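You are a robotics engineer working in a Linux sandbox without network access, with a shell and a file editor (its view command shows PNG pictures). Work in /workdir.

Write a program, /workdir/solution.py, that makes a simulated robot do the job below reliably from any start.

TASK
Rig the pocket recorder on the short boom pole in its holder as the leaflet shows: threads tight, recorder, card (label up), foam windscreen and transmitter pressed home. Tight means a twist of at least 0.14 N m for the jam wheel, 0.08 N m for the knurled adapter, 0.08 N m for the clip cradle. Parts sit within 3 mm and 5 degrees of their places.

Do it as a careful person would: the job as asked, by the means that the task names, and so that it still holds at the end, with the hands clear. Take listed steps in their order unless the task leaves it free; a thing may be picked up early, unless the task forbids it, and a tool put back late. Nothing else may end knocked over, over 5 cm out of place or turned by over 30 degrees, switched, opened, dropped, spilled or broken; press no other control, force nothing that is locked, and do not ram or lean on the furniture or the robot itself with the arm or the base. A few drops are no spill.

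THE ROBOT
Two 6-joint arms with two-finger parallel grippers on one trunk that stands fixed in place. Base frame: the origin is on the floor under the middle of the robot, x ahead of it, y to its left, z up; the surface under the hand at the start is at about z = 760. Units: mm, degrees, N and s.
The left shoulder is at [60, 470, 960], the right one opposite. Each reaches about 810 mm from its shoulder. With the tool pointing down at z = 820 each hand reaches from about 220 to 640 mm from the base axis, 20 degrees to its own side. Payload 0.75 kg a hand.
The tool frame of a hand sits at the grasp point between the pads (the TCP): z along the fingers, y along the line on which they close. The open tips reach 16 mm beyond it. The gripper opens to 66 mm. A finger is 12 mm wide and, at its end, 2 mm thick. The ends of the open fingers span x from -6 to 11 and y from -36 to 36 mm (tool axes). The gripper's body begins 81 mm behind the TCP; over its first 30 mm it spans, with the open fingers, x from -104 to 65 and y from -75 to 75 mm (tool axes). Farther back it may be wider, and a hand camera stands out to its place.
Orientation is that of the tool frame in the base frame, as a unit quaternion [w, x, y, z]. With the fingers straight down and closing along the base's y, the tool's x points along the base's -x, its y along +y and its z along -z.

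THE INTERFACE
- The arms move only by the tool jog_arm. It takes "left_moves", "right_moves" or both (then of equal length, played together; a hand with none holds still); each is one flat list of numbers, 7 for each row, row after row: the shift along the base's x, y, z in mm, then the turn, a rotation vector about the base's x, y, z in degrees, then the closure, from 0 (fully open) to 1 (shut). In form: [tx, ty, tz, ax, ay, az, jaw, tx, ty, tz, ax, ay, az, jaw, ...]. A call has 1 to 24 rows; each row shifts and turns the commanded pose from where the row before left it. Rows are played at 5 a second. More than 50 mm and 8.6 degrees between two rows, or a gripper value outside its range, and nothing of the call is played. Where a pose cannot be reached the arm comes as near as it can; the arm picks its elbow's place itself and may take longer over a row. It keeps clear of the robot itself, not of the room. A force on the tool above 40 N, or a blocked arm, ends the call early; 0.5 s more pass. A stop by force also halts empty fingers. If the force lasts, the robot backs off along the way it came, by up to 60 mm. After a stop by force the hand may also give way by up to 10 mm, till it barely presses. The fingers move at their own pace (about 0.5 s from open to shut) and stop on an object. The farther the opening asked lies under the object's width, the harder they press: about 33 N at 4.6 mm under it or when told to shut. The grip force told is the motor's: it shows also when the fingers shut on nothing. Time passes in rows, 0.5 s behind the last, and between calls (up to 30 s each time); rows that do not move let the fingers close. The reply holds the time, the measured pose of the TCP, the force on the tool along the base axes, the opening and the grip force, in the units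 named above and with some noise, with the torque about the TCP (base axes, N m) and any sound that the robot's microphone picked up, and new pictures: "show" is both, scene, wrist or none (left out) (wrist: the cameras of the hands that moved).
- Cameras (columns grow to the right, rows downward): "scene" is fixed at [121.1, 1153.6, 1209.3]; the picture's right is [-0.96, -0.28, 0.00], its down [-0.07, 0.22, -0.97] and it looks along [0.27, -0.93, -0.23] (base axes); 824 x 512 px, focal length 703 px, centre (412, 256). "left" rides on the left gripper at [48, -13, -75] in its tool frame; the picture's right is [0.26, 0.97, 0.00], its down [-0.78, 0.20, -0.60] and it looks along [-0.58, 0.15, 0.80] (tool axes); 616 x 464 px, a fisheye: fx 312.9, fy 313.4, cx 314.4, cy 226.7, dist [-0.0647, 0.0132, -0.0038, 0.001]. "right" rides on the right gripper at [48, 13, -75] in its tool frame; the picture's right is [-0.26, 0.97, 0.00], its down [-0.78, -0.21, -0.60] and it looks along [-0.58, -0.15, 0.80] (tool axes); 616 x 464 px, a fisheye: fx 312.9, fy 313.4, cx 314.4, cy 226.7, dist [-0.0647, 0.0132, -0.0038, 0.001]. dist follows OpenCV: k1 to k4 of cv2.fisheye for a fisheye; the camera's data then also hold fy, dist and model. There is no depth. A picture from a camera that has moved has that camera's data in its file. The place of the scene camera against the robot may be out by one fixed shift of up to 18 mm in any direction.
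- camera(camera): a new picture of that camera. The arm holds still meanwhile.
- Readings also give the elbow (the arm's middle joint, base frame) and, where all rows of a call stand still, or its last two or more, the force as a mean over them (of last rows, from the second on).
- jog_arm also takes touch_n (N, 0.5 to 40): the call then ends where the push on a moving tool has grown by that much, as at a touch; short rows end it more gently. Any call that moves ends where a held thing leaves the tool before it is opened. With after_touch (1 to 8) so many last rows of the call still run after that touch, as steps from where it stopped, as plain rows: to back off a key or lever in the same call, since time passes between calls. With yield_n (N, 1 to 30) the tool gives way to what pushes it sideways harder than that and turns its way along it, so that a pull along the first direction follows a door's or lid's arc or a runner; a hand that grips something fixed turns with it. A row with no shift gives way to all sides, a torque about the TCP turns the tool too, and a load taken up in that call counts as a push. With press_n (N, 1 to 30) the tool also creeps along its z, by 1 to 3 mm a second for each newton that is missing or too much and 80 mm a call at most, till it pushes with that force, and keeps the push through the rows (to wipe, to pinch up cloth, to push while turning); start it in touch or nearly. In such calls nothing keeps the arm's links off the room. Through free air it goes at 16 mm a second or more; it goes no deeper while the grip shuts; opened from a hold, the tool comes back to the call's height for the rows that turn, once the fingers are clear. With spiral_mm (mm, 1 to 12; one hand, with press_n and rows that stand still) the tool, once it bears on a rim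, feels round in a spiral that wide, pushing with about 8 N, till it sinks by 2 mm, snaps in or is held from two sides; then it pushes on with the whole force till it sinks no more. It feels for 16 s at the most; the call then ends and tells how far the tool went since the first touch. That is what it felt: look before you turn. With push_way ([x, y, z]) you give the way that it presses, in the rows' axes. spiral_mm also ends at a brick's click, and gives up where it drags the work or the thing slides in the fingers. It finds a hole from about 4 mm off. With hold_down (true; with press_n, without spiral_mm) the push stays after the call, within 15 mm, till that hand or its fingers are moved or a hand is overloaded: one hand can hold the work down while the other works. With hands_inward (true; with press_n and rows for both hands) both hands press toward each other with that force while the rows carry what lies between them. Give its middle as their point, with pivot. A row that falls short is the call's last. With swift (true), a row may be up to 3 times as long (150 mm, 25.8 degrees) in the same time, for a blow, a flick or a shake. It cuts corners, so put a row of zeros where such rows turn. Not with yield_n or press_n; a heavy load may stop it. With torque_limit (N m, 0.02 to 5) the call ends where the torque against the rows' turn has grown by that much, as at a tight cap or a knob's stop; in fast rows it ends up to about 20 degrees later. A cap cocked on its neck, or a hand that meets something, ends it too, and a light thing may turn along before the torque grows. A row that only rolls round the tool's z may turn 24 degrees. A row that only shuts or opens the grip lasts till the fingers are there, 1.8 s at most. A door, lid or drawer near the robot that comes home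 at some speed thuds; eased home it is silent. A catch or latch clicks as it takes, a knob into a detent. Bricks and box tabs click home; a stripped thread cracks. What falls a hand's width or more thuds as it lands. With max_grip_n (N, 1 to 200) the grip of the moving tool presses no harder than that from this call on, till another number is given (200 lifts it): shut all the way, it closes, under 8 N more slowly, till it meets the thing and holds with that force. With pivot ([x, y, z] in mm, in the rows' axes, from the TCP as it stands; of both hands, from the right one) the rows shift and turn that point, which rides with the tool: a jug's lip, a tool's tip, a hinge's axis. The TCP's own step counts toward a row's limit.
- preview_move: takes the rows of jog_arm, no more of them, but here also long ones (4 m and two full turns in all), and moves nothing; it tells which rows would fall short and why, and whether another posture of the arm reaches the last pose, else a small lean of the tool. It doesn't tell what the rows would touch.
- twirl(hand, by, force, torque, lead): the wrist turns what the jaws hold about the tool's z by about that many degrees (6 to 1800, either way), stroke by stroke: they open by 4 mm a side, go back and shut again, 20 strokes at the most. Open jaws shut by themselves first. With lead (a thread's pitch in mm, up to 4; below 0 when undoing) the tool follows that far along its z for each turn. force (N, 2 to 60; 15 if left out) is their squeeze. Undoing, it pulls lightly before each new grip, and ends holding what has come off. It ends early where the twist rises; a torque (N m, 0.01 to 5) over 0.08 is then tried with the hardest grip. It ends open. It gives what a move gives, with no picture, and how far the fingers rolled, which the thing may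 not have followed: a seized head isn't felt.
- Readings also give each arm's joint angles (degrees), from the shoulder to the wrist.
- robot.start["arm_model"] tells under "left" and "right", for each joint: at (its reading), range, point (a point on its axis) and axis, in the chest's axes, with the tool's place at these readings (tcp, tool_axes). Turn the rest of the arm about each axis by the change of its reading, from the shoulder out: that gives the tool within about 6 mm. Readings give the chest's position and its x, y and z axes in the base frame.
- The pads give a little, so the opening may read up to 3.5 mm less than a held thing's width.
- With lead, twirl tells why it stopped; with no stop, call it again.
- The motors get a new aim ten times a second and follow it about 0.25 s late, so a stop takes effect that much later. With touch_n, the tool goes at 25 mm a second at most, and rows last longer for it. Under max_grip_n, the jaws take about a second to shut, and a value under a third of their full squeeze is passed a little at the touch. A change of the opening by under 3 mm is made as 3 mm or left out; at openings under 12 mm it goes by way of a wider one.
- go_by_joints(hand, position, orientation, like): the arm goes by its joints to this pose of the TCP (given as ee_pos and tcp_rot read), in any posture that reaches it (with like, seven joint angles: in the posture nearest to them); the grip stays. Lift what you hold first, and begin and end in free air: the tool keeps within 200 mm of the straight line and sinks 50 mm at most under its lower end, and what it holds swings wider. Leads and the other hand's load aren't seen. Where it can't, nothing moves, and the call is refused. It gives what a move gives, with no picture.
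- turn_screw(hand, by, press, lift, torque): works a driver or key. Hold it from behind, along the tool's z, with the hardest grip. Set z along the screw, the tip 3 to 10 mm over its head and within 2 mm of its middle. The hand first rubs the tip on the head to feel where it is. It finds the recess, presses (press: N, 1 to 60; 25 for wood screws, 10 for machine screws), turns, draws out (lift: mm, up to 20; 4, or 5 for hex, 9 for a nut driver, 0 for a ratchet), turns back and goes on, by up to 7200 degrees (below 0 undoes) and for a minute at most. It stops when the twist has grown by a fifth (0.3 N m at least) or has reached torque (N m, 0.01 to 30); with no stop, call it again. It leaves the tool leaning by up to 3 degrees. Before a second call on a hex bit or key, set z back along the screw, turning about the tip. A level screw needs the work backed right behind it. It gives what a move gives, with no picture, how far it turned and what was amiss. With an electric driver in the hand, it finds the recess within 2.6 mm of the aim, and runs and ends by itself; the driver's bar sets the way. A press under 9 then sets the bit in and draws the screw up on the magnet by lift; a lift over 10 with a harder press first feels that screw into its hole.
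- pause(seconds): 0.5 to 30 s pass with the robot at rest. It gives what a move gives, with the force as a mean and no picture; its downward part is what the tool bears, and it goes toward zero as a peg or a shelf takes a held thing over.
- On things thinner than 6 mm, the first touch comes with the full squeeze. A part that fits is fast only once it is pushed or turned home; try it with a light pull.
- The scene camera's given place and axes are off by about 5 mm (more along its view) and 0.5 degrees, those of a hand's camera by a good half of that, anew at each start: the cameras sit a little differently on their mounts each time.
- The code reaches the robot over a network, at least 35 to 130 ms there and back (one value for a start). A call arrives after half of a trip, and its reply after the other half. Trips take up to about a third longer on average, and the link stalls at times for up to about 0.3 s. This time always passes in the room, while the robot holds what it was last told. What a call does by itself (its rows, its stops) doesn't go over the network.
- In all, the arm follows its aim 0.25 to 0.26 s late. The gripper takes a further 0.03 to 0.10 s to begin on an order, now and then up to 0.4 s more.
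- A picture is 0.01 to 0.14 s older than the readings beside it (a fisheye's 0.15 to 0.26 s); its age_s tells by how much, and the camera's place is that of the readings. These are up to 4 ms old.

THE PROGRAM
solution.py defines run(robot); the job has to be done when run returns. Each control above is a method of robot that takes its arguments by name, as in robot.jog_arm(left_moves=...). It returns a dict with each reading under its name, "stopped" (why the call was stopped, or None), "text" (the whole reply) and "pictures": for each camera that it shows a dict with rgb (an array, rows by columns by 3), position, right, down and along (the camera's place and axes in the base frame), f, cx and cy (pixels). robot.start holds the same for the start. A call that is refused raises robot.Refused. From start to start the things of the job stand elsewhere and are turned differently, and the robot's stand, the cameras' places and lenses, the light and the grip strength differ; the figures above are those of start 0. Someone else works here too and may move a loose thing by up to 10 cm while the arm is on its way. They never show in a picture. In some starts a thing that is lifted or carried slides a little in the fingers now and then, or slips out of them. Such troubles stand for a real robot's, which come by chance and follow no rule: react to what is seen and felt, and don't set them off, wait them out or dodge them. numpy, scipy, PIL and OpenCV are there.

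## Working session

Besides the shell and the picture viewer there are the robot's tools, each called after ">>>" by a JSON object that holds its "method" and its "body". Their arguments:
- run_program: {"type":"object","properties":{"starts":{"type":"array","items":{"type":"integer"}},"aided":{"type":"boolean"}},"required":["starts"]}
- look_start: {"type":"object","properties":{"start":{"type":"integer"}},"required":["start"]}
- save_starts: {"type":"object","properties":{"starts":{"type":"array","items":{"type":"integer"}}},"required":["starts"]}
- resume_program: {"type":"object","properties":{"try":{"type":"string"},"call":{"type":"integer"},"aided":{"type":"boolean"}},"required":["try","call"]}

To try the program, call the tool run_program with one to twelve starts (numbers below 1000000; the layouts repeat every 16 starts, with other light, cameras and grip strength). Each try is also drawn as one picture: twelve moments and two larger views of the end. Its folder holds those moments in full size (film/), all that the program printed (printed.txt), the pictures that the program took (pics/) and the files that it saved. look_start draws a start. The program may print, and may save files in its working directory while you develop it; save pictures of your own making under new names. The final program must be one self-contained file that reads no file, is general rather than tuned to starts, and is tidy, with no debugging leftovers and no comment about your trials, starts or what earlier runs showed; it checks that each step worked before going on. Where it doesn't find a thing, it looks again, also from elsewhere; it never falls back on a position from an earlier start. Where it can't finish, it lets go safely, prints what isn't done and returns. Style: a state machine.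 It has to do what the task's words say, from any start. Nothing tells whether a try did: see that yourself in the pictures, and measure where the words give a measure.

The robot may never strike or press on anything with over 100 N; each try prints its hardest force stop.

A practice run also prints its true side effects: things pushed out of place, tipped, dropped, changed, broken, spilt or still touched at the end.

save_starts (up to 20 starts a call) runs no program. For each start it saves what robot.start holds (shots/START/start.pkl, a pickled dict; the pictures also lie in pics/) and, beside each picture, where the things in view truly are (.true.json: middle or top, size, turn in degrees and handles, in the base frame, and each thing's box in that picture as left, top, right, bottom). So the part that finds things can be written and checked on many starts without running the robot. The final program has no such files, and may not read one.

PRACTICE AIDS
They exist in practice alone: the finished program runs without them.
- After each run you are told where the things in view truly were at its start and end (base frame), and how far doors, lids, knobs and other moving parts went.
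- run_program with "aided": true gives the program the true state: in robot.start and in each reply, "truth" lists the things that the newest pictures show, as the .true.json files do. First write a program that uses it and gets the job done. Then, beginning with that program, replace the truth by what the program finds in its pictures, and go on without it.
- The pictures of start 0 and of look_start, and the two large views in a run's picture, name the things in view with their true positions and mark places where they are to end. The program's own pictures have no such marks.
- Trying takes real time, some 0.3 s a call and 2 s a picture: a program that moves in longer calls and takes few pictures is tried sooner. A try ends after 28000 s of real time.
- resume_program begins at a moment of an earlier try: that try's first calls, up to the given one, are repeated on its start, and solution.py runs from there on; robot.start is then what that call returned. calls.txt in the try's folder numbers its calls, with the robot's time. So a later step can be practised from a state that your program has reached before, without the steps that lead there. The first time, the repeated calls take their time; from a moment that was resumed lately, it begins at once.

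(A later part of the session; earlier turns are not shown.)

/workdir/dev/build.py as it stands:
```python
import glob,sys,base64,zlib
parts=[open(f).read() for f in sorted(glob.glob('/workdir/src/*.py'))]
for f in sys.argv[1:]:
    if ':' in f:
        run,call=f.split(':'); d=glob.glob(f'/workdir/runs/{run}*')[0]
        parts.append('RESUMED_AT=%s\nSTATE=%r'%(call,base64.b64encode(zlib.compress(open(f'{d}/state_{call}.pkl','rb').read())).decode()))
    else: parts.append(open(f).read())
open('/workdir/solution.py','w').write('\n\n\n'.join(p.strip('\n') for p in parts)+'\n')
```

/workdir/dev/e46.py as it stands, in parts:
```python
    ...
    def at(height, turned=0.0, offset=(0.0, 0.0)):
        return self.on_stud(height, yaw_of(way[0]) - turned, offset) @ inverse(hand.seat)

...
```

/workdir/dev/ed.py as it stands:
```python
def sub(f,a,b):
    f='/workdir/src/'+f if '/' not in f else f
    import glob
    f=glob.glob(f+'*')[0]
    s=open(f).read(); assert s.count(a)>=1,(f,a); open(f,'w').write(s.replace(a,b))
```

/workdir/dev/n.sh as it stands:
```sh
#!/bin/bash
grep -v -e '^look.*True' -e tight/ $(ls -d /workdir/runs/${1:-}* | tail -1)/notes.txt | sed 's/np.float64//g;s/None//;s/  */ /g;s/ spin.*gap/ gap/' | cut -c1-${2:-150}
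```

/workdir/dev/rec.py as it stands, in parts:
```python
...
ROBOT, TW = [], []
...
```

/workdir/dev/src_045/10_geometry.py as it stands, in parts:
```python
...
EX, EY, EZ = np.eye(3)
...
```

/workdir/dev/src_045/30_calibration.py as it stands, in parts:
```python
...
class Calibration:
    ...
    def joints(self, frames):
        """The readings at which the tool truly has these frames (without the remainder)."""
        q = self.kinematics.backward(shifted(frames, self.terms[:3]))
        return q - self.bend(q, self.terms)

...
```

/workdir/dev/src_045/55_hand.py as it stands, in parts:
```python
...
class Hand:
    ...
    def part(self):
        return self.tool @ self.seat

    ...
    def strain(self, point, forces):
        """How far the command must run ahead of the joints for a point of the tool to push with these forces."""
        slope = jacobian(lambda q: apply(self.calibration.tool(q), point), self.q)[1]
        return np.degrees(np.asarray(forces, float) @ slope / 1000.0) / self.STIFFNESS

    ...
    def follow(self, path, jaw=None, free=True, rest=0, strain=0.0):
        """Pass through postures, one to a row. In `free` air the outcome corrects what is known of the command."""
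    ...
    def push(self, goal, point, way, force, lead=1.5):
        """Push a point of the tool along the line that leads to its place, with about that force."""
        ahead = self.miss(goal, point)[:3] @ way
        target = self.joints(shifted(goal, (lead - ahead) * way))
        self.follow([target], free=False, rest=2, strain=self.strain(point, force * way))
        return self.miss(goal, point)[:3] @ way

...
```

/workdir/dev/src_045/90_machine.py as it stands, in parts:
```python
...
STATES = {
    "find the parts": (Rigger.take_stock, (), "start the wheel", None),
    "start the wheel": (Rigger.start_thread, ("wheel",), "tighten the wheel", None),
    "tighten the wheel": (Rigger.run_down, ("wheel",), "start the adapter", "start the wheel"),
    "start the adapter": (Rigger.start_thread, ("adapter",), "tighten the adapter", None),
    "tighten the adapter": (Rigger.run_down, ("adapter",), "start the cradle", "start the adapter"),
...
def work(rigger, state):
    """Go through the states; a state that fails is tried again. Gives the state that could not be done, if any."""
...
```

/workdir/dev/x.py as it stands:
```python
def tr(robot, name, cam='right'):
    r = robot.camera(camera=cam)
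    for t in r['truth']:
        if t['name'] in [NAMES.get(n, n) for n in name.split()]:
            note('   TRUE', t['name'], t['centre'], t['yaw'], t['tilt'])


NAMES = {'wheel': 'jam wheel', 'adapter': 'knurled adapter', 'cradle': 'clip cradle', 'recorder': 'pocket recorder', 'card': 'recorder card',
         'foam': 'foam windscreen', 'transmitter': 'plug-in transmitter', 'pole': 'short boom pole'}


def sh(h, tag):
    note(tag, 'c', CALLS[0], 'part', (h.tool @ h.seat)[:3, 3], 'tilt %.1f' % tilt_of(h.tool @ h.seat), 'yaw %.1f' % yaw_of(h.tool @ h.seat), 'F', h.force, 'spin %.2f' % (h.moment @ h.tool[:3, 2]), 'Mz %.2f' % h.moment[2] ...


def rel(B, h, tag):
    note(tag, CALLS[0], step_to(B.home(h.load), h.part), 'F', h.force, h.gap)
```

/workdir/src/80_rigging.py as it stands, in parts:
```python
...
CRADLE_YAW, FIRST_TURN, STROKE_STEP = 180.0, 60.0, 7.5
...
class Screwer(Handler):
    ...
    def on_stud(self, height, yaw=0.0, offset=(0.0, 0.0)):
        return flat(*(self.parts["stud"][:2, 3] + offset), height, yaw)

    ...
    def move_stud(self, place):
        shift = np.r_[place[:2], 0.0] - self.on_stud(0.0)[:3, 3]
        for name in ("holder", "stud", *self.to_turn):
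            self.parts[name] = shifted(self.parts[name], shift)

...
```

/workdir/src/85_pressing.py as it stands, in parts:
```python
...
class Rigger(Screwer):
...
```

>>> {"method": "run_program", "body": {"starts": [42,46], "aided": true}}

```text
start 42: the program ran to its end; ended at 1100 s after 804 calls; force stops 0; side effects: none; picture: runs/050_start42/film.png
truly, at the start (base frame, mm): jam wheel middle [312.0, -226.0, 776.0], turned -165.0 degrees; knurled adapter middle [267.0, -158.0, 780.0], turned 52.0 degrees; clip cradle middle [338.0, 187.0, 791.0], turned 3.0 degrees; pocket recorder middle [373.0, -333.0, 786.0], turned -9.0 degrees; recorder card middle [288.0, -430.0, 789.0], turned -90.0 degrees; foam windscreen middle [438.0, -450.0, 792.0], turned -90.0 degrees; plug-in transmitter middle [275.0, -310.0, 779.0], turned -90.0 degrees; short boom pole middle [438.0, 7.0, 821.0], turned 180.0 degrees; work board middle [363.0, -150.0, 773.0], turned -90.0 degrees; leaflet middle [625.0, 139.0, 893.0], turned -89.0 degrees; fur windscreen middle [565.0, -225.0, 812.0], turned 11.0 degrees; level rocker middle [639.0, -258.0, 837.0], turned to -0.0 degrees (shut 0.0, open 8.0); card flap middle [666.0, -269.0, 836.0], turned to 0.9 degrees (shut 0.0, open 140.0); record key middle [661.0, -281.0, 821.0], slid to -0.0 (shut 0.0, open 1.0)
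truly, at the end (base frame, mm): jam wheel middle [438.0, -150.0, 861.0], turned -93.0 degrees; knurled adapter middle [438.0, -150.0, 878.0], turned 170.0 degrees; clip cradle middle [438.0, -148.0, 902.0], turned -180.0 degrees; pocket recorder middle [373.0, -333.0, 786.0], turned -9.0 degrees; recorder card middle [288.0, -430.0, 789.0], turned -90.0 degrees; foam windscreen middle [438.0, -450.0, 792.0], turned -90.0 degrees; plug-in transmitter middle [275.0, -310.0, 779.0], turned -90.0 degrees; clapperboard middle [609.0, 525.0, 770.0], turned -82.0 degrees
truly, parts that move: level rocker turns from 0 (shut) to 8 (open) degrees: -0 at the start, -0 to -0 on the way, -0 at the end; card flap turns from 0 (shut) to 140 (open) degrees: 0.9 at the start, 0.9 to 0.9 on the way, 0.9 at the end; record key slides from 0 (shut) to 1 (open) mm: -0 at the start, -0 to -0 on the way, -0 at the end; rail clamp slides from -35 (shut) to 135 (open) mm: -0 at the start, -0 to -0 on the way, -0 at the end; big lock collar turns from 0 (shut) to 120 (open) degrees: 0 at the start, 0 to 0 on the way, 0 at the end; small lock collar turns from 0 (shut) to 120 (open) degrees: 0 at the start, 0 to 0 on the way, 0 at the end; cable tie strap turns from 0 (shut) to 80 (open) degrees: -0 at the start, -0 to -0 on the way, -0 at the end; lock wheel turns from 0 (shut) to 180 (open) degrees: 0 at the start, 0 to 0 on the way, 0 at the end

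start 46: the program ran to its end; ended at 149 s after 108 calls; force stops 0; side effects: none; picture: runs/050_start46/film.png
truly, at the start (base frame, mm): jam wheel middle [326.0, 4.0, 776.0], turned -43.0 degrees; knurled adapter middle [478.0, -138.0, 780.0], turned 137.0 degrees; clip cradle middle [352.0, 209.0, 791.0], turned 108.0 degrees; pocket recorder middle [358.0, -99.0, 786.0], turned -139.0 degrees; recorder card middle [338.0, -330.0, 789.0], turned -90.0 degrees; foam windscreen middle [488.0, -350.0, 792.0], turned -90.0 degrees; plug-in transmitter middle [325.0, -210.0, 779.0], turned -90.0 degrees; work board middle [413.0, -50.0, 773.0], turned -90.0 degrees; short boom pole middle [488.0, 108.0, 821.0], turned -180.0 degrees; fur windscreen middle [644.0, -126.0, 812.0], turned 13.0 degrees; card flap middle [747.0, -167.0, 836.0], turned to 0.9 degrees (shut 0.0, open 140.0); audio recorder middle [733.0, -156.0, 801.0], turned 13.0 degrees
truly, at the end (base frame, mm): jam wheel middle [488.0, -50.0, 867.0], turned 47.0 degrees; knurled adapter middle [476.0, -136.0, 780.0], turned 122.0 degrees; clip cradle middle [352.0, 209.0, 791.0], turned 108.0 degrees; pocket recorder middle [358.0, -99.0, 786.0], turned -139.0 degrees; recorder card middle [338.0, -330.0, 789.0], turned -90.0 degrees; foam windscreen middle [488.0, -350.0, 792.0], turned -90.0 degrees; plug-in transmitter middle [325.0, -210.0, 779.0], turned -90.0 degrees; work board middle [413.0, -50.0, 773.0], turned -90.0 degrees; short boom pole middle [488.0, 107.0, 821.0], turned 180.0 degrees; fur windscreen middle [644.0, -126.0, 812.0], turned 13.0 degrees; level rocker middle [719.0, -157.0, 837.0], turned to -0.0 degrees (shut 0.0, open 8.0); audio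 recorder middle [733.0, -156.0, 801.0], turned 13.0 degrees; lock wheel middle [749.0, -104.0, 800.0], turned to 0.0 degrees (shut 0.0, open 180.0); card flap middle [747.0, -167.0, 836.0], turned to 0.9 degrees (shut 0.0, open 140.0); record key middle [742.0, -179.0, 821.0], slid to -0.0 (shut 0.0, open 1.0); microphone cable middle [786.0, -49.0, 810.0]
truly, parts that move: card flap turns from 0 (shut) to 140 (open) degrees: 0.9 at the start, 0.9 to 0.9 on the way, 0.9 at the end; rail clamp slides from -35 (shut) to 135 (open) mm: -0 at the start, -0 to -0 on the way, -0 at the end; desk stand clutch turns from 0 (shut) to 120 (open) degrees: 0 at the start, 0 to 0 on the way, 0 at the end; desk stand column slides from 0 (shut) to 65 (open) mm: -0 at the start, -0 to -0 on the way, -0 at the end; cable tie strap turns from 0 (shut) to 80 (open) degrees: -0 at the start, -0 to -0 on the way, -0 at the end; lock wheel turns from 0 (shut) to 180 (open) degrees: 0 at the start, 0 to 0 on the way, 0 at the end; red wing screw turns from 0 (shut) to 120 (open) degrees: 0 at the start, 0 to 0 on the way, 0 at the end; level rocker turns from 0 (shut) to 8 (open) degrees: -0 at the start, -0 to -0 on the way, -0 at the end
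xperiment
    probe(B, name)
    ~~~~~^^^^^^^^^
  File "solution.py", line 2964, in probe
    hand.slide(at(thread.rim + 12.0))
    ~~~~~~~~~~^^^^^^^^^^^^^^^^^^^^^^^
  File "solution.py", line 1366, in slide
    return self.follow(path, **options)
           ~~~~~~~~~~~^^^^^^^^^^^^^^^^^
  File "solution.py", line 1347, in follow
    done = self.send(aims, jaw)
  File "solution.py", line 2890, in _logged_send
    r = _send(self, *a, **k)
  File "solution.py", line 1306, in send
    raise Lost("the %s slipped out of the fingers" % self.load)
<run_path>.Lost: the wheel slipped out of the fingers
```

```bash
cd /workdir/dev; for s in 42 46; do echo == $s; ./n.sh 050_start$s 170 | grep -e '^P' -e TRUE -e Error -e Trouble| grep -v plunged | sed 's/gap.*//' | cut -c1-120; done
```

```text
== 42
PROBE wheel entry 92.06 rim 101.2
P pushed 2 c 74 part [76. 0.6 95.9] tilt 0.3 yaw 0.1 F [ 6.1 4.9 -0.7] 
P pushed 2 c 75 part [75.8 1. 94.7] tilt 0.2 yaw -0.1 F [1.7 1.5 2. ] 
 TRUE jam wheel [438.0, -150.0, 870.0] -92.0 2
P pulled c 79 part [ 75.2 0.9 101. ] tilt 0.4 yaw -0.0 F [ 0.5 2.3 -3.2] 
P pushed 5 c 97 part [75.1 0.5 92.3] tilt 0.1 yaw 0.1 F [10.7 8.8 2.5] 
P pushed 5 c 98 part [75.2 0.6 92.1] tilt 0.2 yaw -0.0 F [6. 4. 9.7] 
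 TRUE jam wheel [438.0, -150.0, 867.0] -92.0 0
P pulled c 102 part [74.9 0.2 99. ] tilt 1.2 yaw 0.0 F [ 4.1 4.1 -2.5] 
P pushed 8 c 120 part [74.6 0.1 93.6] tilt 0.4 yaw -0.2 F [6.4 6.4 1.7] 
P pushed 8 c 121 part [74.7 0.4 92.3] tilt 0.2 yaw -0.0 F [ 3.7 3.9 12.3] 
 TRUE jam wheel [438.0, -150.0, 867.0] -92.0 0
P pulled c 125 part [74.5 -0.1 99. ] tilt 1.0 yaw 0.2 F [ 3. 3.5 -1.5] 
P pushed 4 c 140 part [74.8 0.1 92.2] tilt 0.1 yaw 0.2 F [5.5 6. 1.8] 
P pushed 4 c 141 part [74.9 0.3 92.1] tilt 0.2 yaw 0.0 F [-3.1 -2.3 9.7] 
 TRUE jam wheel [437.0, -150.0, 867.0] -92.0 0
P turned 8 c 143 part [74.9 0.3 92. ] tilt 0.4 yaw -7.9 F [3.4 4.2 4.9] 
P pulled c 146 part [74.8 0.3 92.6] tilt 0.2 yaw -7.8 F [ 3.8 4.6 -10.8] 
P CAUGHT wheel 4.0 8.0
 TRUE jam wheel [437.0, -150.0, 867.0] -100.0 0
 TRUE jam wheel [437.0, -150.0, 861.0] -93.0 0
PROBE adapter entry 99.67 rim 101.2
P pushed 2 c 322 part [75.1 0.2 99.1] tilt 0.3 yaw 89.7 F [-2.9 -2.5 9.5] 
P pushed 2 c 323 part [74.8 0. 99.2] tilt 0.3 yaw 90.1 F [ 0.9 -0.1 3.6] 
 TRUE knurled adapter [437.0, -150.0, 883.0] 169.0 0
P pulled c 327 part [ 75. -0.8 106. ] tilt 1.0 yaw 90.0 F [ 1.7 2.4 -3.2] 
P pushed 5 c 345 part [75.1 -0.1 99.7] tilt 0.6 yaw 90.1 F [-0.7 0.1 11.1] 
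P pushed 5 c 346 part [75. -0.1 99.7] tilt 0.6 yaw 90.1 F [-1.5 0. 6.3] 
 TRUE knurled adapter [438.0, -150.0, 883.0] 170.0 2
P pulled c 350 part [ 74.3 -1. 105.3] tilt 0.2 yaw 90.0 F [ 0.2 1.4 -4.6] 
P pushed 8 c 367 part [75. -0.1 99.2] tilt 0.7 yaw 89.8 F [-3.2 -2. 15.5] 
P pushed 8 c 368 part [75. -0.3 99.2] tilt 0.5 yaw 90.0 F [-3.6 -1.8 9.3] 
 TRUE knurled adapter [438.0, -150.0, 883.0] 171.0 0
P pulled c 372 part [ 75.3 0.1 107.1] tilt 0.7 yaw 89.8 F [ 1.2 2.3 -4.5] 
P pushed 4 c 386 part [75.3 0.2 99.3] tilt 0.5 yaw 89.7 F [-3.7 -2.4 12.1] 
P pushed 4 c 387 part [75.3 0.1 99.3] tilt 0.6 yaw 89.8 F [-0.6 2.1 8.5] 
 TRUE knurled adapter [438.0, -150.0, 883.0] 173.0 0
P turned 8 c 389 part [75.2 0.1 99. ] tilt 0.6 yaw 82.2 F [-3.2 -5.1 7.2] 
P pulled c 392 part [74.8 -0.1 99.7] tilt 1.2 yaw 82.3 F [ 6.6 8.7 -11.3] 
P CAUGHT adapter 4.0 8.0
 TRUE knurled adapter [438.0, -150.0, 883.0] 166.0 0
 TRUE knurled adapter [438.0, -150.0, 878.0] 170.0 0
PROBE cradle entry 116.78 rim 118.8
P pushed 2 c 593 part [ 75.1 -1.1 117. ] tilt 0.1 yaw 179.9 F [6.8 5.2 5.3] 
P pushed 2 c 594 part [ 75.1 -0.9 117. ] tilt 0.1 yaw 179.9 F [2.4 1.8 6.4] 
 TRUE clip cradle [438.0, -148.0, 907.0] 180.0 0
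P pulled c 598 part [ 73.9 -2.2 120.8] tilt 0.3 yaw 179.9 F [ 0.4 1.4 -4.1] 
P pushed 5 c 618 part [ 75.6 0.9 117.3] tilt 0.1 yaw 179.9 F [4.3 4.5 6. ] 
P pushed 5 c 619 part [ 75.6 1. 117.2] tilt 0.1 yaw 179.9 F [-0.8 -0.5 7.7] 
 TRUE clip cradle [438.0, -148.0, 907.0] 180.0 0
P pulled c 623 part [ 77.7 1. 124.2] tilt 2.2 yaw 180.0 F [ 3.7 4.1 -2. ] 
P pushed 8 c 642 part [ 75.7 -2. 117. ] tilt 0.3 yaw 179.9 F [3.2 3.7 9.6] 
P pushed 8 c 643 part [ 75.6 -2. 116.9] tilt 0.1 yaw 179.9 F [ 5.3 4.1 10.7] 
 TRUE clip cradle [438.0, -148.0, 907.0] 180.0 0
P pulled c 647 part [ 74.9 -1.1 121.2] tilt 0.3 yaw 179.7 F [ 1.6 -0.1 -4.3] 
P pushed 4 c 665 part [ 75.6 -0.7 117. ] tilt 0.1 yaw 180.0 F [6. 4.9 8.8] 
P pushed 4 c 666 part [ 75.6 -0.6 116.9] tilt 0.1 yaw 180.0 F [ 2.3 2. 10.4] 
 TRUE clip cradle [438.0, -148.0, 907.0] -180.0 0
P turned 8 c 668 part [ 75.6 -0.4 117. ] tilt 0.2 yaw 171.9 F [-4.8 -5.1 7.1] 
P pulled c 671 part [ 75.2 -0.9 117.2] tilt 0.5 yaw 171.8 F [11. 8.7 -8.1] 
P CAUGHT cradle 4.0 8.0
 TRUE clip cradle [438.0, -148.0, 907.0] 172.0 0
 TRUE clip cradle [438.0, -148.0, 902.0] -180.0 0
== 46
PROBE wheel entry 92.06 rim 101.2
P pushed 2 c 76 part [74.9 -1. 96.2] tilt 0.1 yaw -0.2 F [6. 4.9 1.4] 
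P pushed 2 c 77 part [74.9 -0.2 93.9] tilt 0.1 yaw -0.0 F [-7.6 -6.4 -0.6] 
 TRUE jam wheel [488.0, -50.0, 868.0] 45.0 1
P pulled c 81 part [74.3 -0.7 95.8] tilt 0.1 yaw -0.0 F [ 4.3 3. -5.6] 
P pushed 5 c 99 part [74.4 -0.5 94.7] tilt 0.1 yaw 0.1 F [5.3 4.7 1.9] 
P pushed 5 c 100 part [74.8 -0.3 93. ] tilt 0.1 yaw 0.1 F [-3.1 -4. 6.2] 
 TRUE jam wheel [488.0, -50.0, 867.0] 45.0 0
P pulled c 104 part [74.2 -0.7 96.3] tilt 0.6 yaw 0.1 F [ 3.3 2.3 -5.4] 
```

```bash
cd /workdir/dev; cat > e.py <<'EOF'
from ed import sub
sub('80', '''        """Set a part on the screw's end and turn it till a light pull shows that it has caught."""''',
'''        """Set a part on the screw's end and turn it till a light pull shows that it has caught. A part comes tight
        at the yaw where it caught, so the cradle has to catch at once if it is to end along the pole."""''')
sub('80', '''        first = max(thread.entry, thread.rim - 2.5)
''', '''        def wind(start, end, offset):
            low = max(thread.entry, hand.part[2, 3] - 2.0) - 1.5
            turning = [at(low, turned, offset) for turned in np.r_[start, np.arange(start, end + 1.0, 5.0)]]
            hand.follow(hand.joints(np.array(turning)), free=False, strain=hand.strain(hand.seat[:3, 3], -3.5 * EZ))

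        first = max(thread.entry, thread.rim - 2.5)
''')
sub('80', '''                low = max(thread.entry, hand.part[2, 3] - 2.0) - 1.5
                turning = [at(low, turned, offset) for turned in np.r_[0.0, np.linspace(0.0, FIRST_TURN, 11)]]
                hand.follow(hand.joints(np.array(turning)), free=False, strain=hand.strain(hand.seat[:3, 3], -2.5 * EZ))
                sh(hand, 'turned')
''', '''                for _ in range(2):
                    hand.push(at(thread.entry, 0.0, offset), hand.seat[:3, 3], -EZ, 4.0)
                    sh(hand, 'seated')
                trial = 10.0 if name == "cradle" and attempt < 4 else FIRST_TURN
                wind(0.0, trial, offset)
                sh(hand, 'turned')
''')
sub('80', '''                    self.move_stud(self.on_stud(0.0, 0.0, 0.5 * offset)[:3, 3])
''', '''                    wind(trial, FIRST_TURN, offset)
                    self.move_stud(self.on_stud(0.0, 0.0, 0.5 * offset)[:3, 3])
''')
EOF
python e.py; cat > e47.py <<'EOF'
def experiment(robot):
    ROBOT.append(robot)
    B = Rigger(robot)
    STATES["tighten the cradle"] = (Rigger.tighten_cradle, (), "end", "start the cradle")
    STATES["end"] = (Rigger.clear_hands, (), None, None)
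    print('stuck', work(B, "find the parts"))
EOF
python build.py rec.py x.py e47.py; ./n.sh 049_start42 170 | awk '/TROUBLE 228/,/tighten the adapter/' | head -50 | cut -c1-170;  ./n.sh 049_start42 170 | grep -B8 "TROUBLE 228" | cut -c1-170
```

```text
TROUBLE 228 start the adapter the adapter is no longer where it was 
 TRUE knurled adapter [297.0, -243.0, 780.0] 6.0 90
CHECKPOINT 233 start the adapter t=372
stud [75.3 0.2 -0.2] 0.69
find adapter 244 
find adapter 244 
find adapter 6045 (array([ -65.2, -105.5, 9.2]), array([-0., 1., -0.]), 0.72, 'TRUTH [-0.5 -0.8 0.1] tilt 90/90')
find adapter 244 (array([ -65.2, -105.5, 9.3]), array([ 0., 1., -0.]), 0.76, 'TRUTH [-0.4 -0.8 0.2] tilt 90/90')
plan adapter right grip [ 0. -0.7 -0.7] [ 0. -0.7 0.7] 18.0 direct 
refit adapter [ 0.1 -0.1 0.1 -0.8 -0.4 -0.1] 0.75 1.0 TRUTH [-0.5 -0.7 0.2] tilt 89/90
take adapter [-0.1 0. 0.5 -0.3 0.2 0.2] [-0.6 1.9 1.5]
inspect adapter [-0.1 0.4 0.2 1.1 -0.1 0. ] 0.7 0.7 16.7 TRUTH [-0. 0.1 0.8] tilt 90/90
inspect adapter [-0.1 -0.2 -0.7 0.7 0.2 -0. ] 0.79 0.71 16.7 TRUTH [ 0.3 0.3 -0.1] tilt 1/0
over c 287 part [ 75.8 -0.1 106.4] tilt 0.2 yaw 89.9 F [ 0.4 -0.7 -1.1] gap 16.7
inspect adapter [ 0.1 0.1 -0.2 0.3 -0. -0. ] 0.82 0.71 16.7 TRUTH [ 0.4 0.9 -0.1] tilt 0/1
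plunged c 290 part [ 76.5 1.7 101.2] tilt 0.3 yaw 90.1 F [-2.4 -3.7 4.7] gap 16.7
 call 291 jog_arm stopped in row 3 (right hand): the force on the tool passed its limit at 40 N (the readings are from after the stop); the commanded pose is now the meas
inspect adapter [ 0. 0.7 -0.3 0.7 -0.1 -0. ] 0.79 0.71 16.7 TRUTH [ 0.6 0.3 -0.9] tilt 0/0
plunged c 294 part [75.4 0.2 99.4] tilt 0.9 yaw 89.9 F [ 0.7 1.1 -1.2] gap 16.7
turned c 295 part [75.4 0. 98.9] tilt 0.2 yaw 30.1 F [-5. -7. 3.4] gap 16.7
inspect adapter [-0.1 0.1 0.1 0.5 -0.1 0. ] 0.81 0.69 16.7 TRUTH [ 0.6 -0. -0.1] tilt 1/0
pulled c 298 part [75.5 0.1 99.1] tilt 1.3 yaw 30.2 F [ 7.2 9.5 -8.6] gap 16.7
 TRUE knurled adapter [438.0, -150.0, 882.0] 129.0 0
CHECKPOINT 302 tighten the adapter t=475
stroke 201 0 [ 6 18 20 28] 45.3 
height wheel [75.3 0.3 85.7] 1.4 0.75
 TRUE jam wheel [438.0, -150.0, 861.0] 62.0 0
CHECKPOINT 212 start the adapter t=343
stud [75.6 -0. -0.2] 0.71
find adapter 241 (array([-102.7, 2.3, 9.1]), array([ 0., 1., -0.]), 0.77, 'TRUTH [-0.6 0.7 0. ] tilt 90/90')
plan adapter right grip [ 0. -0.7 -0.7] [ 0. -0.7 0.7] 18.0 direct 
refit adapter [-0. 0.3 -1.2 -0.2 -0.1 0. ] 0.02 1.0 TRUTH [-29.5 87.6 0.3] tilt 90/90
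TROUBLE 228 start the adapter the adapter is no longer where it was 
```

>>> {"method": "run_program", "body": {"starts": [0,2,4,5,9,42,46,11], "aided": true}}

```text
start 0: the program ran to its end; ended at 1465 s after 896 calls; force stops 0; side effects: none; picture: runs/051_start0/film.png
truly, at the start (base frame, mm): jam wheel middle [437.0, -171.0, 776.0], turned -14.0 degrees; knurled adapter middle [365.0, 81.0, 780.0], turned -100.0 degrees; clip cradle middle [408.0, 174.0, 790.0], turned -81.0 degrees; pocket recorder middle [422.0, -29.0, 786.0], turned -19.0 degrees; recorder card middle [388.0, -380.0, 789.0], turned -90.0 degrees; foam windscreen middle [538.0, -400.0, 792.0], turned -90.0 degrees; plug-in transmitter middle [375.0, -260.0, 779.0], turned -90.0 degrees; short boom pole middle [538.0, 58.0, 821.0], turned -180.0 degrees; work board middle [463.0, -100.0, 773.0], turned -90.0 degrees; fur windscreen middle [670.0, -180.0, 812.0], turned 12.0 degrees; card flap middle [772.0, -223.0, 836.0], turned to 0.9 degrees (shut 0.0, open 140.0); audio recorder middle [759.0, -212.0, 801.0], turned 12.0 degrees; leaflet middle [723.0, 184.0, 893.0], turned -88.0 degrees
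truly, at the end (base frame, mm): jam wheel middle [539.0, -100.0, 861.0], turned 60.0 degrees; knurled adapter middle [539.0, -100.0, 878.0], turned 26.0 degrees; clip cradle middle [539.0, -97.0, 902.0], turned -179.0 degrees; pocket recorder middle [402.0, -72.0, 786.0], turned -170.0 degrees; recorder card middle [388.0, -380.0, 789.0], turned -90.0 degrees; foam windscreen middle [538.0, -400.0, 792.0], turned -90.0 degrees; plug-in transmitter middle [375.0, -260.0, 779.0], turned -90.0 degrees; rail clamp middle [670.0, -630.0, 798.0], slid to -0.0 (shut -35.0, open 135.0)
truly, parts that move: card flap turns from 0 (shut) to 140 (open) degrees: 0.9 at the start, 0.9 to 0.9 on the way, 0.9 at the end; rail clamp slides from -35 (shut) to 135 (open) mm: -0 at the start, -0 to -0 on the way, -0 at the end; red wing screw turns from 0 (shut) to 120 (open) degrees: 0 at the start, 0 to 0 on the way, 0 at the end; clapper stick turns from 0 (shut) to 45 (open) degrees: 0 at the start, 0 to 0 on the way, 0 at the end; big lock collar turns from 0 (shut) to 120 (open) degrees: 0 at the start, 0 to 0 on the way, 0 at the end; small lock collar turns from 0 (shut) to 120 (open) degrees: 0 at the start, 0 to 0 on the way, 0 at the end; cable tie strap turns from 0 (shut) to 80 (open) degrees: -0 at the start, -0 to -0 on the way, -0 at the end; lock wheel turns from 0 (shut) to 180 (open) degrees: 0 at the start, 0 to 0 on the way, 0 at the end
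start the cradle: the cradle slipped out of the fingers
start the cradle: the cradle has slid in the fingers
stuck None

start 2: the program ran to its end; ended at 1133 s after 776 calls; force stops 0; side effects: none; picture: runs/051_start2/film.png
truly, at the start (base frame, mm): jam wheel middle [328.0, 138.0, 776.0], turned -132.0 degrees; knurled adapter middle [340.0, -85.0, 780.0], turned -173.0 degrees; clip cradle middle [346.0, 280.0, 790.0], turned -90.0 degrees; pocket recorder middle [471.0, -148.0, 786.0], turned 24.0 degrees; recorder card middle [338.0, -280.0, 789.0], turned -90.0 degrees; foam windscreen middle [488.0, -300.0, 792.0], turned -90.0 degrees; plug-in transmitter middle [325.0, -160.0, 779.0], turned -90.0 degrees; short boom pole middle [488.0, 157.0, 821.0], turned 180.0 degrees; work board middle [413.0, 0.0, 773.0], turned -90.0 degrees; fur windscreen middle [633.0, -55.0, 812.0], turned 13.0 degrees; leaflet middle [680.0, 311.0, 893.0], turned -87.0 degrees
truly, at the end (base frame, mm): jam wheel middle [488.0, 0.0, 861.0], turned -23.0 degrees; knurled adapter middle [488.0, 0.0, 878.0], turned -101.0 degrees; clip cradle middle [488.0, 2.0, 902.0], turned 180.0 degrees; pocket recorder middle [472.0, -148.0, 786.0], turned 24.0 degrees; recorder card middle [338.0, -280.0, 789.0], turned -90.0 degrees; foam windscreen middle [488.0, -300.0, 792.0], turned -90.0 degrees; plug-in transmitter middle [325.0, -160.0, 779.0], turned -90.0 degrees; rail clamp middle [620.0, -530.0, 798.0], slid to -0.0 (shut -35.0, open 135.0); desk stand clutch middle [660.0, -760.0, 886.0], turned to 0.0 degrees (shut 0.0, open 120.0); desk stand column middle [660.0, -760.0, 868.0], slid to -0.0 (shut 0.0, open 65.0)
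truly, parts that move: rail clamp slides from -35 (shut) to 135 (open) mm: -0 at the start, -0 to -0 on the way, -0 at the end; desk stand column slides from 0 (shut) to 65 (open) mm: -0 at the start, -0 to -0 on the way, -0 at the end; big lock collar turns from 0 (shut) to 120 (open) degrees: 0 at the start, 0 to 0 on the way, 0 at the end; small lock collar turns from 0 (shut) to 120 (open) degrees: 0 at the start, 0 to 0 on the way, 0 at the end; cable tie strap turns from 0 (shut) to 80 (open) degrees: -0 at the start, -0 to -0 on the way, -0 at the end; lock wheel turns from 0 (shut) to 180 (open) degrees: 0 at the start, 0 to 0 on the way, 0 at the end; card flap turns from 0 (shut) to 140 (open) degrees: 0.9 at the start, 0.9 to 0.9 on the way, 0.9 at the end; record key slides from 0 (shut) to 1 (open) mm: -0 at the start, -0 to -0 on the way, -0 at the end
stuck None

start 4: the program ran to its end; ended at 1597 s after 859 calls; force stops 0; side effects: none; picture: runs/051_start4/film.png
truly, at the start (base frame, mm): jam wheel middle [335.0, 183.0, 776.0], turned -141.0 degrees; knurled adapter middle [260.0, 136.0, 780.0], turned 18.0 degrees; clip cradle middle [276.0, 324.0, 791.0], turned -11.0 degrees; pocket recorder middle [414.0, -220.0, 786.0], turned 142.0 degrees; recorder card middle [288.0, -330.0, 789.0], turned -90.0 degrees; foam windscreen middle [438.0, -350.0, 792.0], turned -90.0 degrees; plug-in transmitter middle [275.0, -210.0, 779.0], turned -90.0 degrees; work board middle [363.0, -50.0, 773.0], turned -90.0 degrees; fur windscreen middle [570.0, -73.0, 812.0], turned 12.0 degrees; short boom pole middle [438.0, 108.0, 821.0], turned -180.0 degrees; card flap middle [672.0, -116.0, 836.0], turned to 0.9 degrees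 (shut 0.0, open 140.0); audio recorder middle [659.0, -105.0, 801.0], turned 12.0 degrees; lock wheel middle [676.0, -54.0, 800.0], turned to 0.0 degrees (shut 0.0, open 180.0); recorder cradle middle [683.0, -100.0, 800.0], turned 12.0 degrees; leaflet middle [624.0, 291.0, 893.0], turned -88.0 degrees; microphone cable middle [714.0, 1.0, 810.0]
truly, at the end (base frame, mm): jam wheel middle [439.0, -50.0, 861.0], turned -89.0 degrees; knurled adapter middle [439.0, -50.0, 878.0], turned -179.0 degrees; clip cradle middle [439.0, -47.0, 902.0], turned -180.0 degrees; pocket recorder middle [414.0, -220.0, 786.0], turned 142.0 degrees; recorder card middle [288.0, -330.0, 789.0], turned -90.0 degrees; foam windscreen middle [438.0, -350.0, 792.0], turned -90.0 degrees; plug-in transmitter middle [275.0, -210.0, 779.0], turned -90.0 degrees; rail clamp middle [570.0, -580.0, 798.0], slid to -0.0 (shut -35.0, open 135.0); desk stand clutch middle [610.0, -810.0, 886.0], turned to 0.0 degrees (shut 0.0, open 120.0); desk stand column middle [610.0, -810.0, 868.0], slid to -0.0 (shut 0.0, open 65.0); clapperboard middle [603.0, 677.0, 770.0], turned -81.0 degrees; leaflet middle [624.0, 291.0, 893.0], turned -88.0 degrees
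truly, parts that move: card flap turns from 0 (shut) to 140 (open) degrees: 0.9 at the start, 0.9 to 0.9 on the way, 0.9 at the end; lock wheel turns from 0 (shut) to 180 (open) degrees: 0 at the start, 0 to 0 on the way, 0 at the end; rail clamp slides from -35 (shut) to 135 (open) mm: -0 at the start, -0 to -0 on the way, -0 at the end; desk stand clutch turns from 0 (shut) to 120 (open) degrees: 0 at the start, 0 to 0 on the way, 0 at the end; desk stand column slides from 0 (shut) to 65 (open) mm: -0 at the start, -0 to -0 on the way, -0 at the end; clapper stick turns from 0 (shut) to 45 (open) degrees: 0 at the start, 0 to 0 on the way, 0 at the end; cable tie strap turns from 0 (shut) to 80 (open) degrees: -0 at the start, -0 to -0 on the way, -0 at the end; small lock collar turns from 0 (shut) to 120 (open) degrees: 0 at the start, 0 to 0 on the way, 0 at the end
start the cradle: no grip reaches the cradle
stuck None

start 5: the program ran to its end; ended at 1191 s after 765 calls; force stops 0; side effects: none; picture: runs/051_start5/film.png
truly, at the start (base frame, mm): jam wheel middle [310.0, 80.0, 776.0], turned -45.0 degrees; knurled adapter middle [401.0, 350.0, 780.0], turned 24.0 degrees; clip cradle middle [345.0, 280.0, 790.0], turned -90.0 degrees; pocket recorder middle [344.0, -36.0, 786.0], turned -72.0 degrees; recorder card middle [338.0, -280.0, 789.0], turned -90.0 degrees; foam windscreen middle [488.0, -300.0, 792.0], turned -90.0 degrees; plug-in transmitter middle [325.0, -160.0, 779.0], turned -90.0 degrees; short boom pole middle [488.0, 158.0, 821.0], turned -180.0 degrees; work board middle [413.0, 0.0, 773.0], turned -90.0 degrees; fur windscreen middle [615.0, -88.0, 812.0], turned 10.0 degrees; leaflet middle [680.0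, 275.0, 893.0], turned -90.0 degrees
truly, at the end (base frame, mm): jam wheel middle [488.0, 1.0, 861.0], turned -12.0 degrees; knurled adapter middle [488.0, 1.0, 878.0], turned 10.0 degrees; clip cradle middle [489.0, 3.0, 902.0], turned 165.0 degrees; pocket recorder middle [344.0, -36.0, 786.0], turned -72.0 degrees; recorder card middle [338.0, -280.0, 789.0], turned -90.0 degrees; foam windscreen middle [488.0, -300.0, 792.0], turned -90.0 degrees; plug-in transmitter middle [325.0, -160.0, 779.0], turned -90.0 degrees; rail clamp middle [620.0, -530.0, 798.0], slid to -0.0 (shut -35.0, open 135.0); desk stand clutch middle [660.0, -760.0, 886.0], turned to 0.0 degrees (shut 0.0, open 120.0); desk stand column middle [660.0, -760.0, 868.0], slid to -0.0 (shut 0.0, open 65.0)
truly, parts that move: rail clamp slides from -35 (shut) to 135 (open) mm: -0 at the start, -0 to -0 on the way, -0 at the end; desk stand clutch turns from 0 (shut) to 120 (open) degrees: 0 at the start, 0 to 0 on the way, 0 at the end; desk stand column slides from 0 (shut) to 65 (open) mm: -0 at the start, -0 to -0 on the way, -0 at the end; big lock collar turns from 0 (shut) to 120 (open) degrees: 0 at the start, 0 to 0 on the way, 0 at the end; cable tie strap turns from 0 (shut) to 80 (open) degrees: -0 at the start, -0 to -0 on the way, -0 at the end; small lock collar turns from 0 (shut) to 120 (open) degrees: 0 at the start, 0 to 0 on the way, 0 at the end; lock wheel turns from 0 (shut) to 180 (open) degrees: 0 at the start, 0 to 0 on the way, 0 at the end; level rocker turns from 0 (shut) to 8 (open) degrees: -0 at the start, -0 to -0 on the way, -0 at the end
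stuck None

start 9: the program ran to its end; ended at 973 s after 661 calls; force stops 0; side effects: none; picture: runs/051_start9/film.png
truly, at the start (base frame, mm): jam wheel middle [324.0, -268.0, 776.0], turned 143.0 degrees; knurled adapter middle [305.0, -195.0, 780.0], turned 99.0 degrees; clip cradle middle [312.0, 143.0, 791.0], turned -40.0 degrees; pocket recorder middle [398.0, -386.0, 786.0], turned 71.0 degrees; recorder card middle [288.0, -480.0, 789.0], turned -90.0 degrees; foam windscreen middle [438.0, -500.0, 792.0], turned -90.0 degrees; plug-in transmitter middle [275.0, -360.0, 779.0], turned -90.0 degrees; short boom pole middle [438.0, -43.0, 821.0], turned 180.0 degrees; work board middle [363.0, -200.0, 773.0], turned -90.0 degrees; leaflet middle [630.0, 75.0, 893.0], turned -90.0 degrees; fur windscreen middle [565.0, -288.0, 812.0], turned 10.0 degrees
truly, at the end (base frame, mm): jam wheel middle [439.0, -200.0, 861.0], turned -124.0 degrees; knurled adapter middle [439.0, -200.0, 878.0], turned 136.0 degrees; clip cradle middle [439.0, -197.0, 902.0], turned -179.0 degrees; pocket recorder middle [398.0, -386.0, 786.0], turned 71.0 degrees; recorder card middle [288.0, -480.0, 789.0], turned -90.0 degrees; foam windscreen middle [438.0, -500.0, 792.0], turned -90.0 degrees; plug-in transmitter middle [275.0, -360.0, 779.0], turned -90.0 degrees; rail clamp middle [570.0, -730.0, 798.0], slid to -0.0 (shut -35.0, open 135.0); red wing screw middle [570.0, -787.0, 796.0], turned to 0.0 degrees (shut 0.0, open 120.0); clapperboard middle [620.0, 461.0, 770.0], turned -83.0 degrees; fur windscreen middle [565.0, -288.0, 812.0], turned 10.0 degrees; record key middle [660.0, -346.0, 821.0], slid to -0.0 (shut 0.0, open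 1.0); work board middle [363.0, -200.0, 773.0], turned -90.0 degrees
truly, parts that move: rail clamp slides from -35 (shut) to 135 (open) mm: -0 at the start, -0 to -0 on the way, -0 at the end; red wing screw turns from 0 (shut) to 120 (open) degrees: 0 at the start, 0 to 0 on the way, 0 at the end; record key slides from 0 (shut) to 1 (open) mm: -0 at the start, -0 to -0 on the way, -0 at the end; card flap turns from 0 (shut) to 140 (open) degrees: 0.9 at the start, 0.9 to 0.9 on the way, 0.9 at the end; big lock collar turns from 0 (shut) to 120 (open) degrees: 0 at the start, 0 to 0 on the way, 0 at the end; small lock collar turns from 0 (shut) to 120 (open) degrees: 0 at the start, 0 to 0 on the way, 0 at the end; cable tie strap turns from 0 (shut) to 80 (open) degrees: -0 at the start, -0 to -0 on the way, -0 at the end; play key slides from 0 (shut) to 1 (open) mm: -0 at the start, -0 to -0 on the way, -0 at the end
stuck None

start 42: the program ran to its end; ended at 868 s after 583 calls; force stops 0; side effects: none; picture: runs/051_start42/film.png
truly, at the start (base frame, mm): jam wheel middle [312.0, -226.0, 776.0], turned -165.0 degrees; knurled adapter middle [267.0, -158.0, 780.0], turned 52.0 degrees; clip cradle middle [338.0, 187.0, 791.0], turned 3.0 degrees; pocket recorder middle [373.0, -333.0, 786.0], turned -9.0 degrees; recorder card middle [288.0, -430.0, 789.0], turned -90.0 degrees; foam windscreen middle [438.0, -450.0, 792.0], turned -90.0 degrees; plug-in transmitter middle [275.0, -310.0, 779.0], turned -90.0 degrees; short boom pole middle [438.0, 7.0, 821.0], turned 180.0 degrees; work board middle [363.0, -150.0, 773.0], turned -90.0 degrees; leaflet middle [625.0, 139.0, 893.0], turned -89.0 degrees; fur windscreen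 middle [565.0, -225.0, 812.0], turned 11.0 degrees; level rocker middle [639.0, -258.0, 837.0], turned to -0.0 degrees (shut 0.0, open 8.0); card flap middle [666.0, -269.0, 836.0], turned to 0.9 degrees (shut 0.0, open 140.0); record key middle [661.0, -281.0, 821.0], slid to -0.0 (shut 0.0, open 1.0)
truly, at the end (base frame, mm): jam wheel middle [438.0, -150.0, 861.0], turned -30.0 degrees; knurled adapter middle [438.0, -150.0, 878.0], turned 174.0 degrees; clip cradle middle [438.0, -147.0, 902.0], turned 180.0 degrees; pocket recorder middle [373.0, -333.0, 786.0], turned -9.0 degrees; recorder card middle [288.0, -430.0, 789.0], turned -90.0 degrees; foam windscreen middle [438.0, -450.0, 792.0], turned -90.0 degrees; plug-in transmitter middle [275.0, -310.0, 779.0], turned -90.0 degrees; rail clamp middle [570.0, -680.0, 798.0], slid to -0.0 (shut -35.0, open 135.0); clapperboard middle [609.0, 525.0, 770.0], turned -82.0 degrees
truly, parts that move: level rocker turns from 0 (shut) to 8 (open) degrees: -0 at the start, -0 to -0 on the way, -0 at the end; card flap turns from 0 (shut) to 140 (open) degrees: 0.9 at the start, 0.9 to 0.9 on the way, 0.9 at the end; record key slides from 0 (shut) to 1 (open) mm: -0 at the start, -0 to -0 on the way, -0 at the end; rail clamp slides from -35 (shut) to 135 (open) mm: -0 at the start, -0 to -0 on the way, -0 at the end; big lock collar turns from 0 (shut) to 120 (open) degrees: 0 at the start, 0 to 0 on the way, 0 at the end; small lock collar turns from 0 (shut) to 120 (open) degrees: 0 at the start, 0 to 0 on the way, 0 at the end; cable tie strap turns from 0 (shut) to 80 (open) degrees: -0 at the start, -0 to -0 on the way, -0 at the end; lock wheel turns from 0 (shut) to 180 (open) degrees: 0 at the start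, 0 to 0 on the way, 0 at the end
stuck None

start 46: the program ran to its end; ended at 1112 s after 748 calls; force stops 0; side effects: none; picture: runs/051_start46/film.png
truly, at the start (base frame, mm): jam wheel middle [326.0, 4.0, 776.0], turned -43.0 degrees; knurled adapter middle [478.0, -138.0, 780.0], turned 137.0 degrees; clip cradle middle [352.0, 209.0, 791.0], turned 108.0 degrees; pocket recorder middle [358.0, -99.0, 786.0], turned -139.0 degrees; recorder card middle [338.0, -330.0, 789.0], turned -90.0 degrees; foam windscreen middle [488.0, -350.0, 792.0], turned -90.0 degrees; plug-in transmitter middle [325.0, -210.0, 779.0], turned -90.0 degrees; work board middle [413.0, -50.0, 773.0], turned -90.0 degrees; short boom pole middle [488.0, 108.0, 821.0], turned -180.0 degrees; fur windscreen middle [644.0, -126.0, 812.0], turned 13.0 degrees; card flap middle [747.0, -167.0, 836.0], turned to 0.9 degrees (shut 0.0, open 140.0); audio recorder middle [733.0, -156.0, 801.0], turned 13.0 degrees
truly, at the end (base frame, mm): jam wheel middle [489.0, -49.0, 861.0], turned -117.0 degrees; knurled adapter middle [489.0, -49.0, 878.0], turned 66.0 degrees; clip cradle middle [489.0, -47.0, 902.0], turned -180.0 degrees; pocket recorder middle [358.0, -99.0, 786.0], turned -139.0 degrees; recorder card middle [338.0, -330.0, 789.0], turned -90.0 degrees; foam windscreen middle [488.0, -350.0, 792.0], turned -90.0 degrees; plug-in transmitter middle [325.0, -210.0, 779.0], turned -90.0 degrees; rail clamp middle [620.0, -580.0, 798.0], slid to -0.0 (shut -35.0, open 135.0); desk stand clutch middle [660.0, -810.0, 886.0], turned to 0.0 degrees (shut 0.0, open 120.0)
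truly, parts that move: card flap turns from 0 (shut) to 140 (open) degrees: 0.9 at the start, 0.9 to 0.9 on the way, 0.9 at the end; rail clamp slides from -35 (shut) to 135 (open) mm: -0 at the start, -0 to -0 on the way, -0 at the end; desk stand clutch turns from 0 (shut) to 120 (open) degrees: 0 at the start, 0 to 0 on the way, 0 at the end; desk stand column slides from 0 (shut) to 65 (open) mm: -0 at the start, -0 to -0 on the way, -0 at the end; cable tie strap turns from 0 (shut) to 80 (open) degrees: -0 at the start, -0 to -0 on the way, -0 at the end; lock wheel turns from 0 (shut) to 180 (open) degrees: 0 at the start, 0 to 0 on the way, 0 at the end; red wing screw turns from 0 (shut) to 120 (open) degrees: 0 at the start, 0 to 0 on the way, 0 at the end; level rocker turns from 0 (shut) to 8 (open) degrees: -0 at the start, -0 to -0 on the way, -0 at the end
start the adapter: the adapter has slid in the fingers
stuck None

start 11: the program ran to its end; ended at 1036 s after 629 calls; force stops 0; side effects: none; picture: runs/051_start11/film.png
truly, at the start (base frame, mm): jam wheel middle [293.0, -74.0, 776.0], turned -134.0 degrees; knurled adapter middle [325.0, -160.0, 780.0], turned -6.0 degrees; clip cradle middle [284.0, 64.0, 790.0], turned -56.0 degrees; pocket recorder middle [380.0, -334.0, 786.0], turned -177.0 degrees; recorder card middle [288.0, -480.0, 789.0], turned -90.0 degrees; foam windscreen middle [438.0, -500.0, 792.0], turned -90.0 degrees; plug-in transmitter middle [275.0, -360.0, 779.0], turned -90.0 degrees; short boom pole middle [438.0, -43.0, 821.0], turned 180.0 degrees; work board middle [363.0, -200.0, 773.0], turned -90.0 degrees; fur windscreen middle [572.0, -275.0, 812.0], turned 12.0 degrees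; card flap middle [674.0, -317.0, 836.0], turned to 0.9 degrees (shut 0.0, open 140.0); record key middle [669.0, -329.0, 821.0], slid to -0.0 (shut 0.0, open 1.0); leaflet middle [623.0, 90.0, 893.0], turned -88.0 degrees; audio recorder middle [661.0, -306.0, 801.0], turned 12.0 degrees; play key middle [668.0, -329.0, 801.0], slid to -0.0 (shut 0.0, open 1.0); stop key middle [667.0, -329.0, 781.0], slid to -0.0 (shut 0.0, open 1.0)
truly, at the end (base frame, mm): jam wheel middle [439.0, -200.0, 861.0], turned -148.0 degrees; knurled adapter middle [439.0, -200.0, 878.0], turned -172.0 degrees; clip cradle middle [439.0, -197.0, 902.0], turned 180.0 degrees; pocket recorder middle [381.0, -333.0, 786.0], turned -177.0 degrees; recorder card middle [288.0, -480.0, 789.0], turned -90.0 degrees; foam windscreen middle [438.0, -500.0, 792.0], turned -90.0 degrees; plug-in transmitter middle [275.0, -360.0, 779.0], turned -90.0 degrees; rail clamp middle [570.0, -730.0, 798.0], slid to -0.0 (shut -35.0, open 135.0); clapperboard middle [600.0, 476.0, 770.0], turned -81.0 degrees; red wing screw middle [570.0, -787.0, 796.0], turned to 0.0 degrees (shut 0.0, open 120.0); fur windscreen middle [572.0, -275.0, 812.0], turned 12.0 degrees; work board middle [363.0, -200.0, 773.0], turned -90.0 degrees; level rocker middle [646.0, -307.0, 837.0], turned to -0.0 degrees (shut 0.0, open 8.0)
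truly, parts that move: card flap turns from 0 (shut) to 140 (open) degrees: 0.9 at the start, 0.9 to 0.9 on the way, 0.9 at the end; record key slides from 0 (shut) to 1 (open) mm: -0 at the start, -0 to -0 on the way, -0 at the end; play key slides from 0 (shut) to 1 (open) mm: -0 at the start, -0 to -0 on the way, -0 at the end; stop key slides from 0 (shut) to 1 (open) mm: -0 at the start, -0 to -0 on the way, -0 at the end; rail clamp slides from -35 (shut) to 135 (open) mm: -0 at the start, -0 to -0 on the way, -0 at the end; red wing screw turns from 0 (shut) to 120 (open) degrees: 0 at the start, 0 to 0 on the way, 0 at the end; clapper stick turns from 0 (shut) to 45 (open) degrees: 0 at the start, 0 to 0 on the way, 0 at the end; big lock collar turns from 0 (shut) to 120 (open) degrees: 0 at the start, 0 to 0 on the way, 0 at the end
stuck None
```

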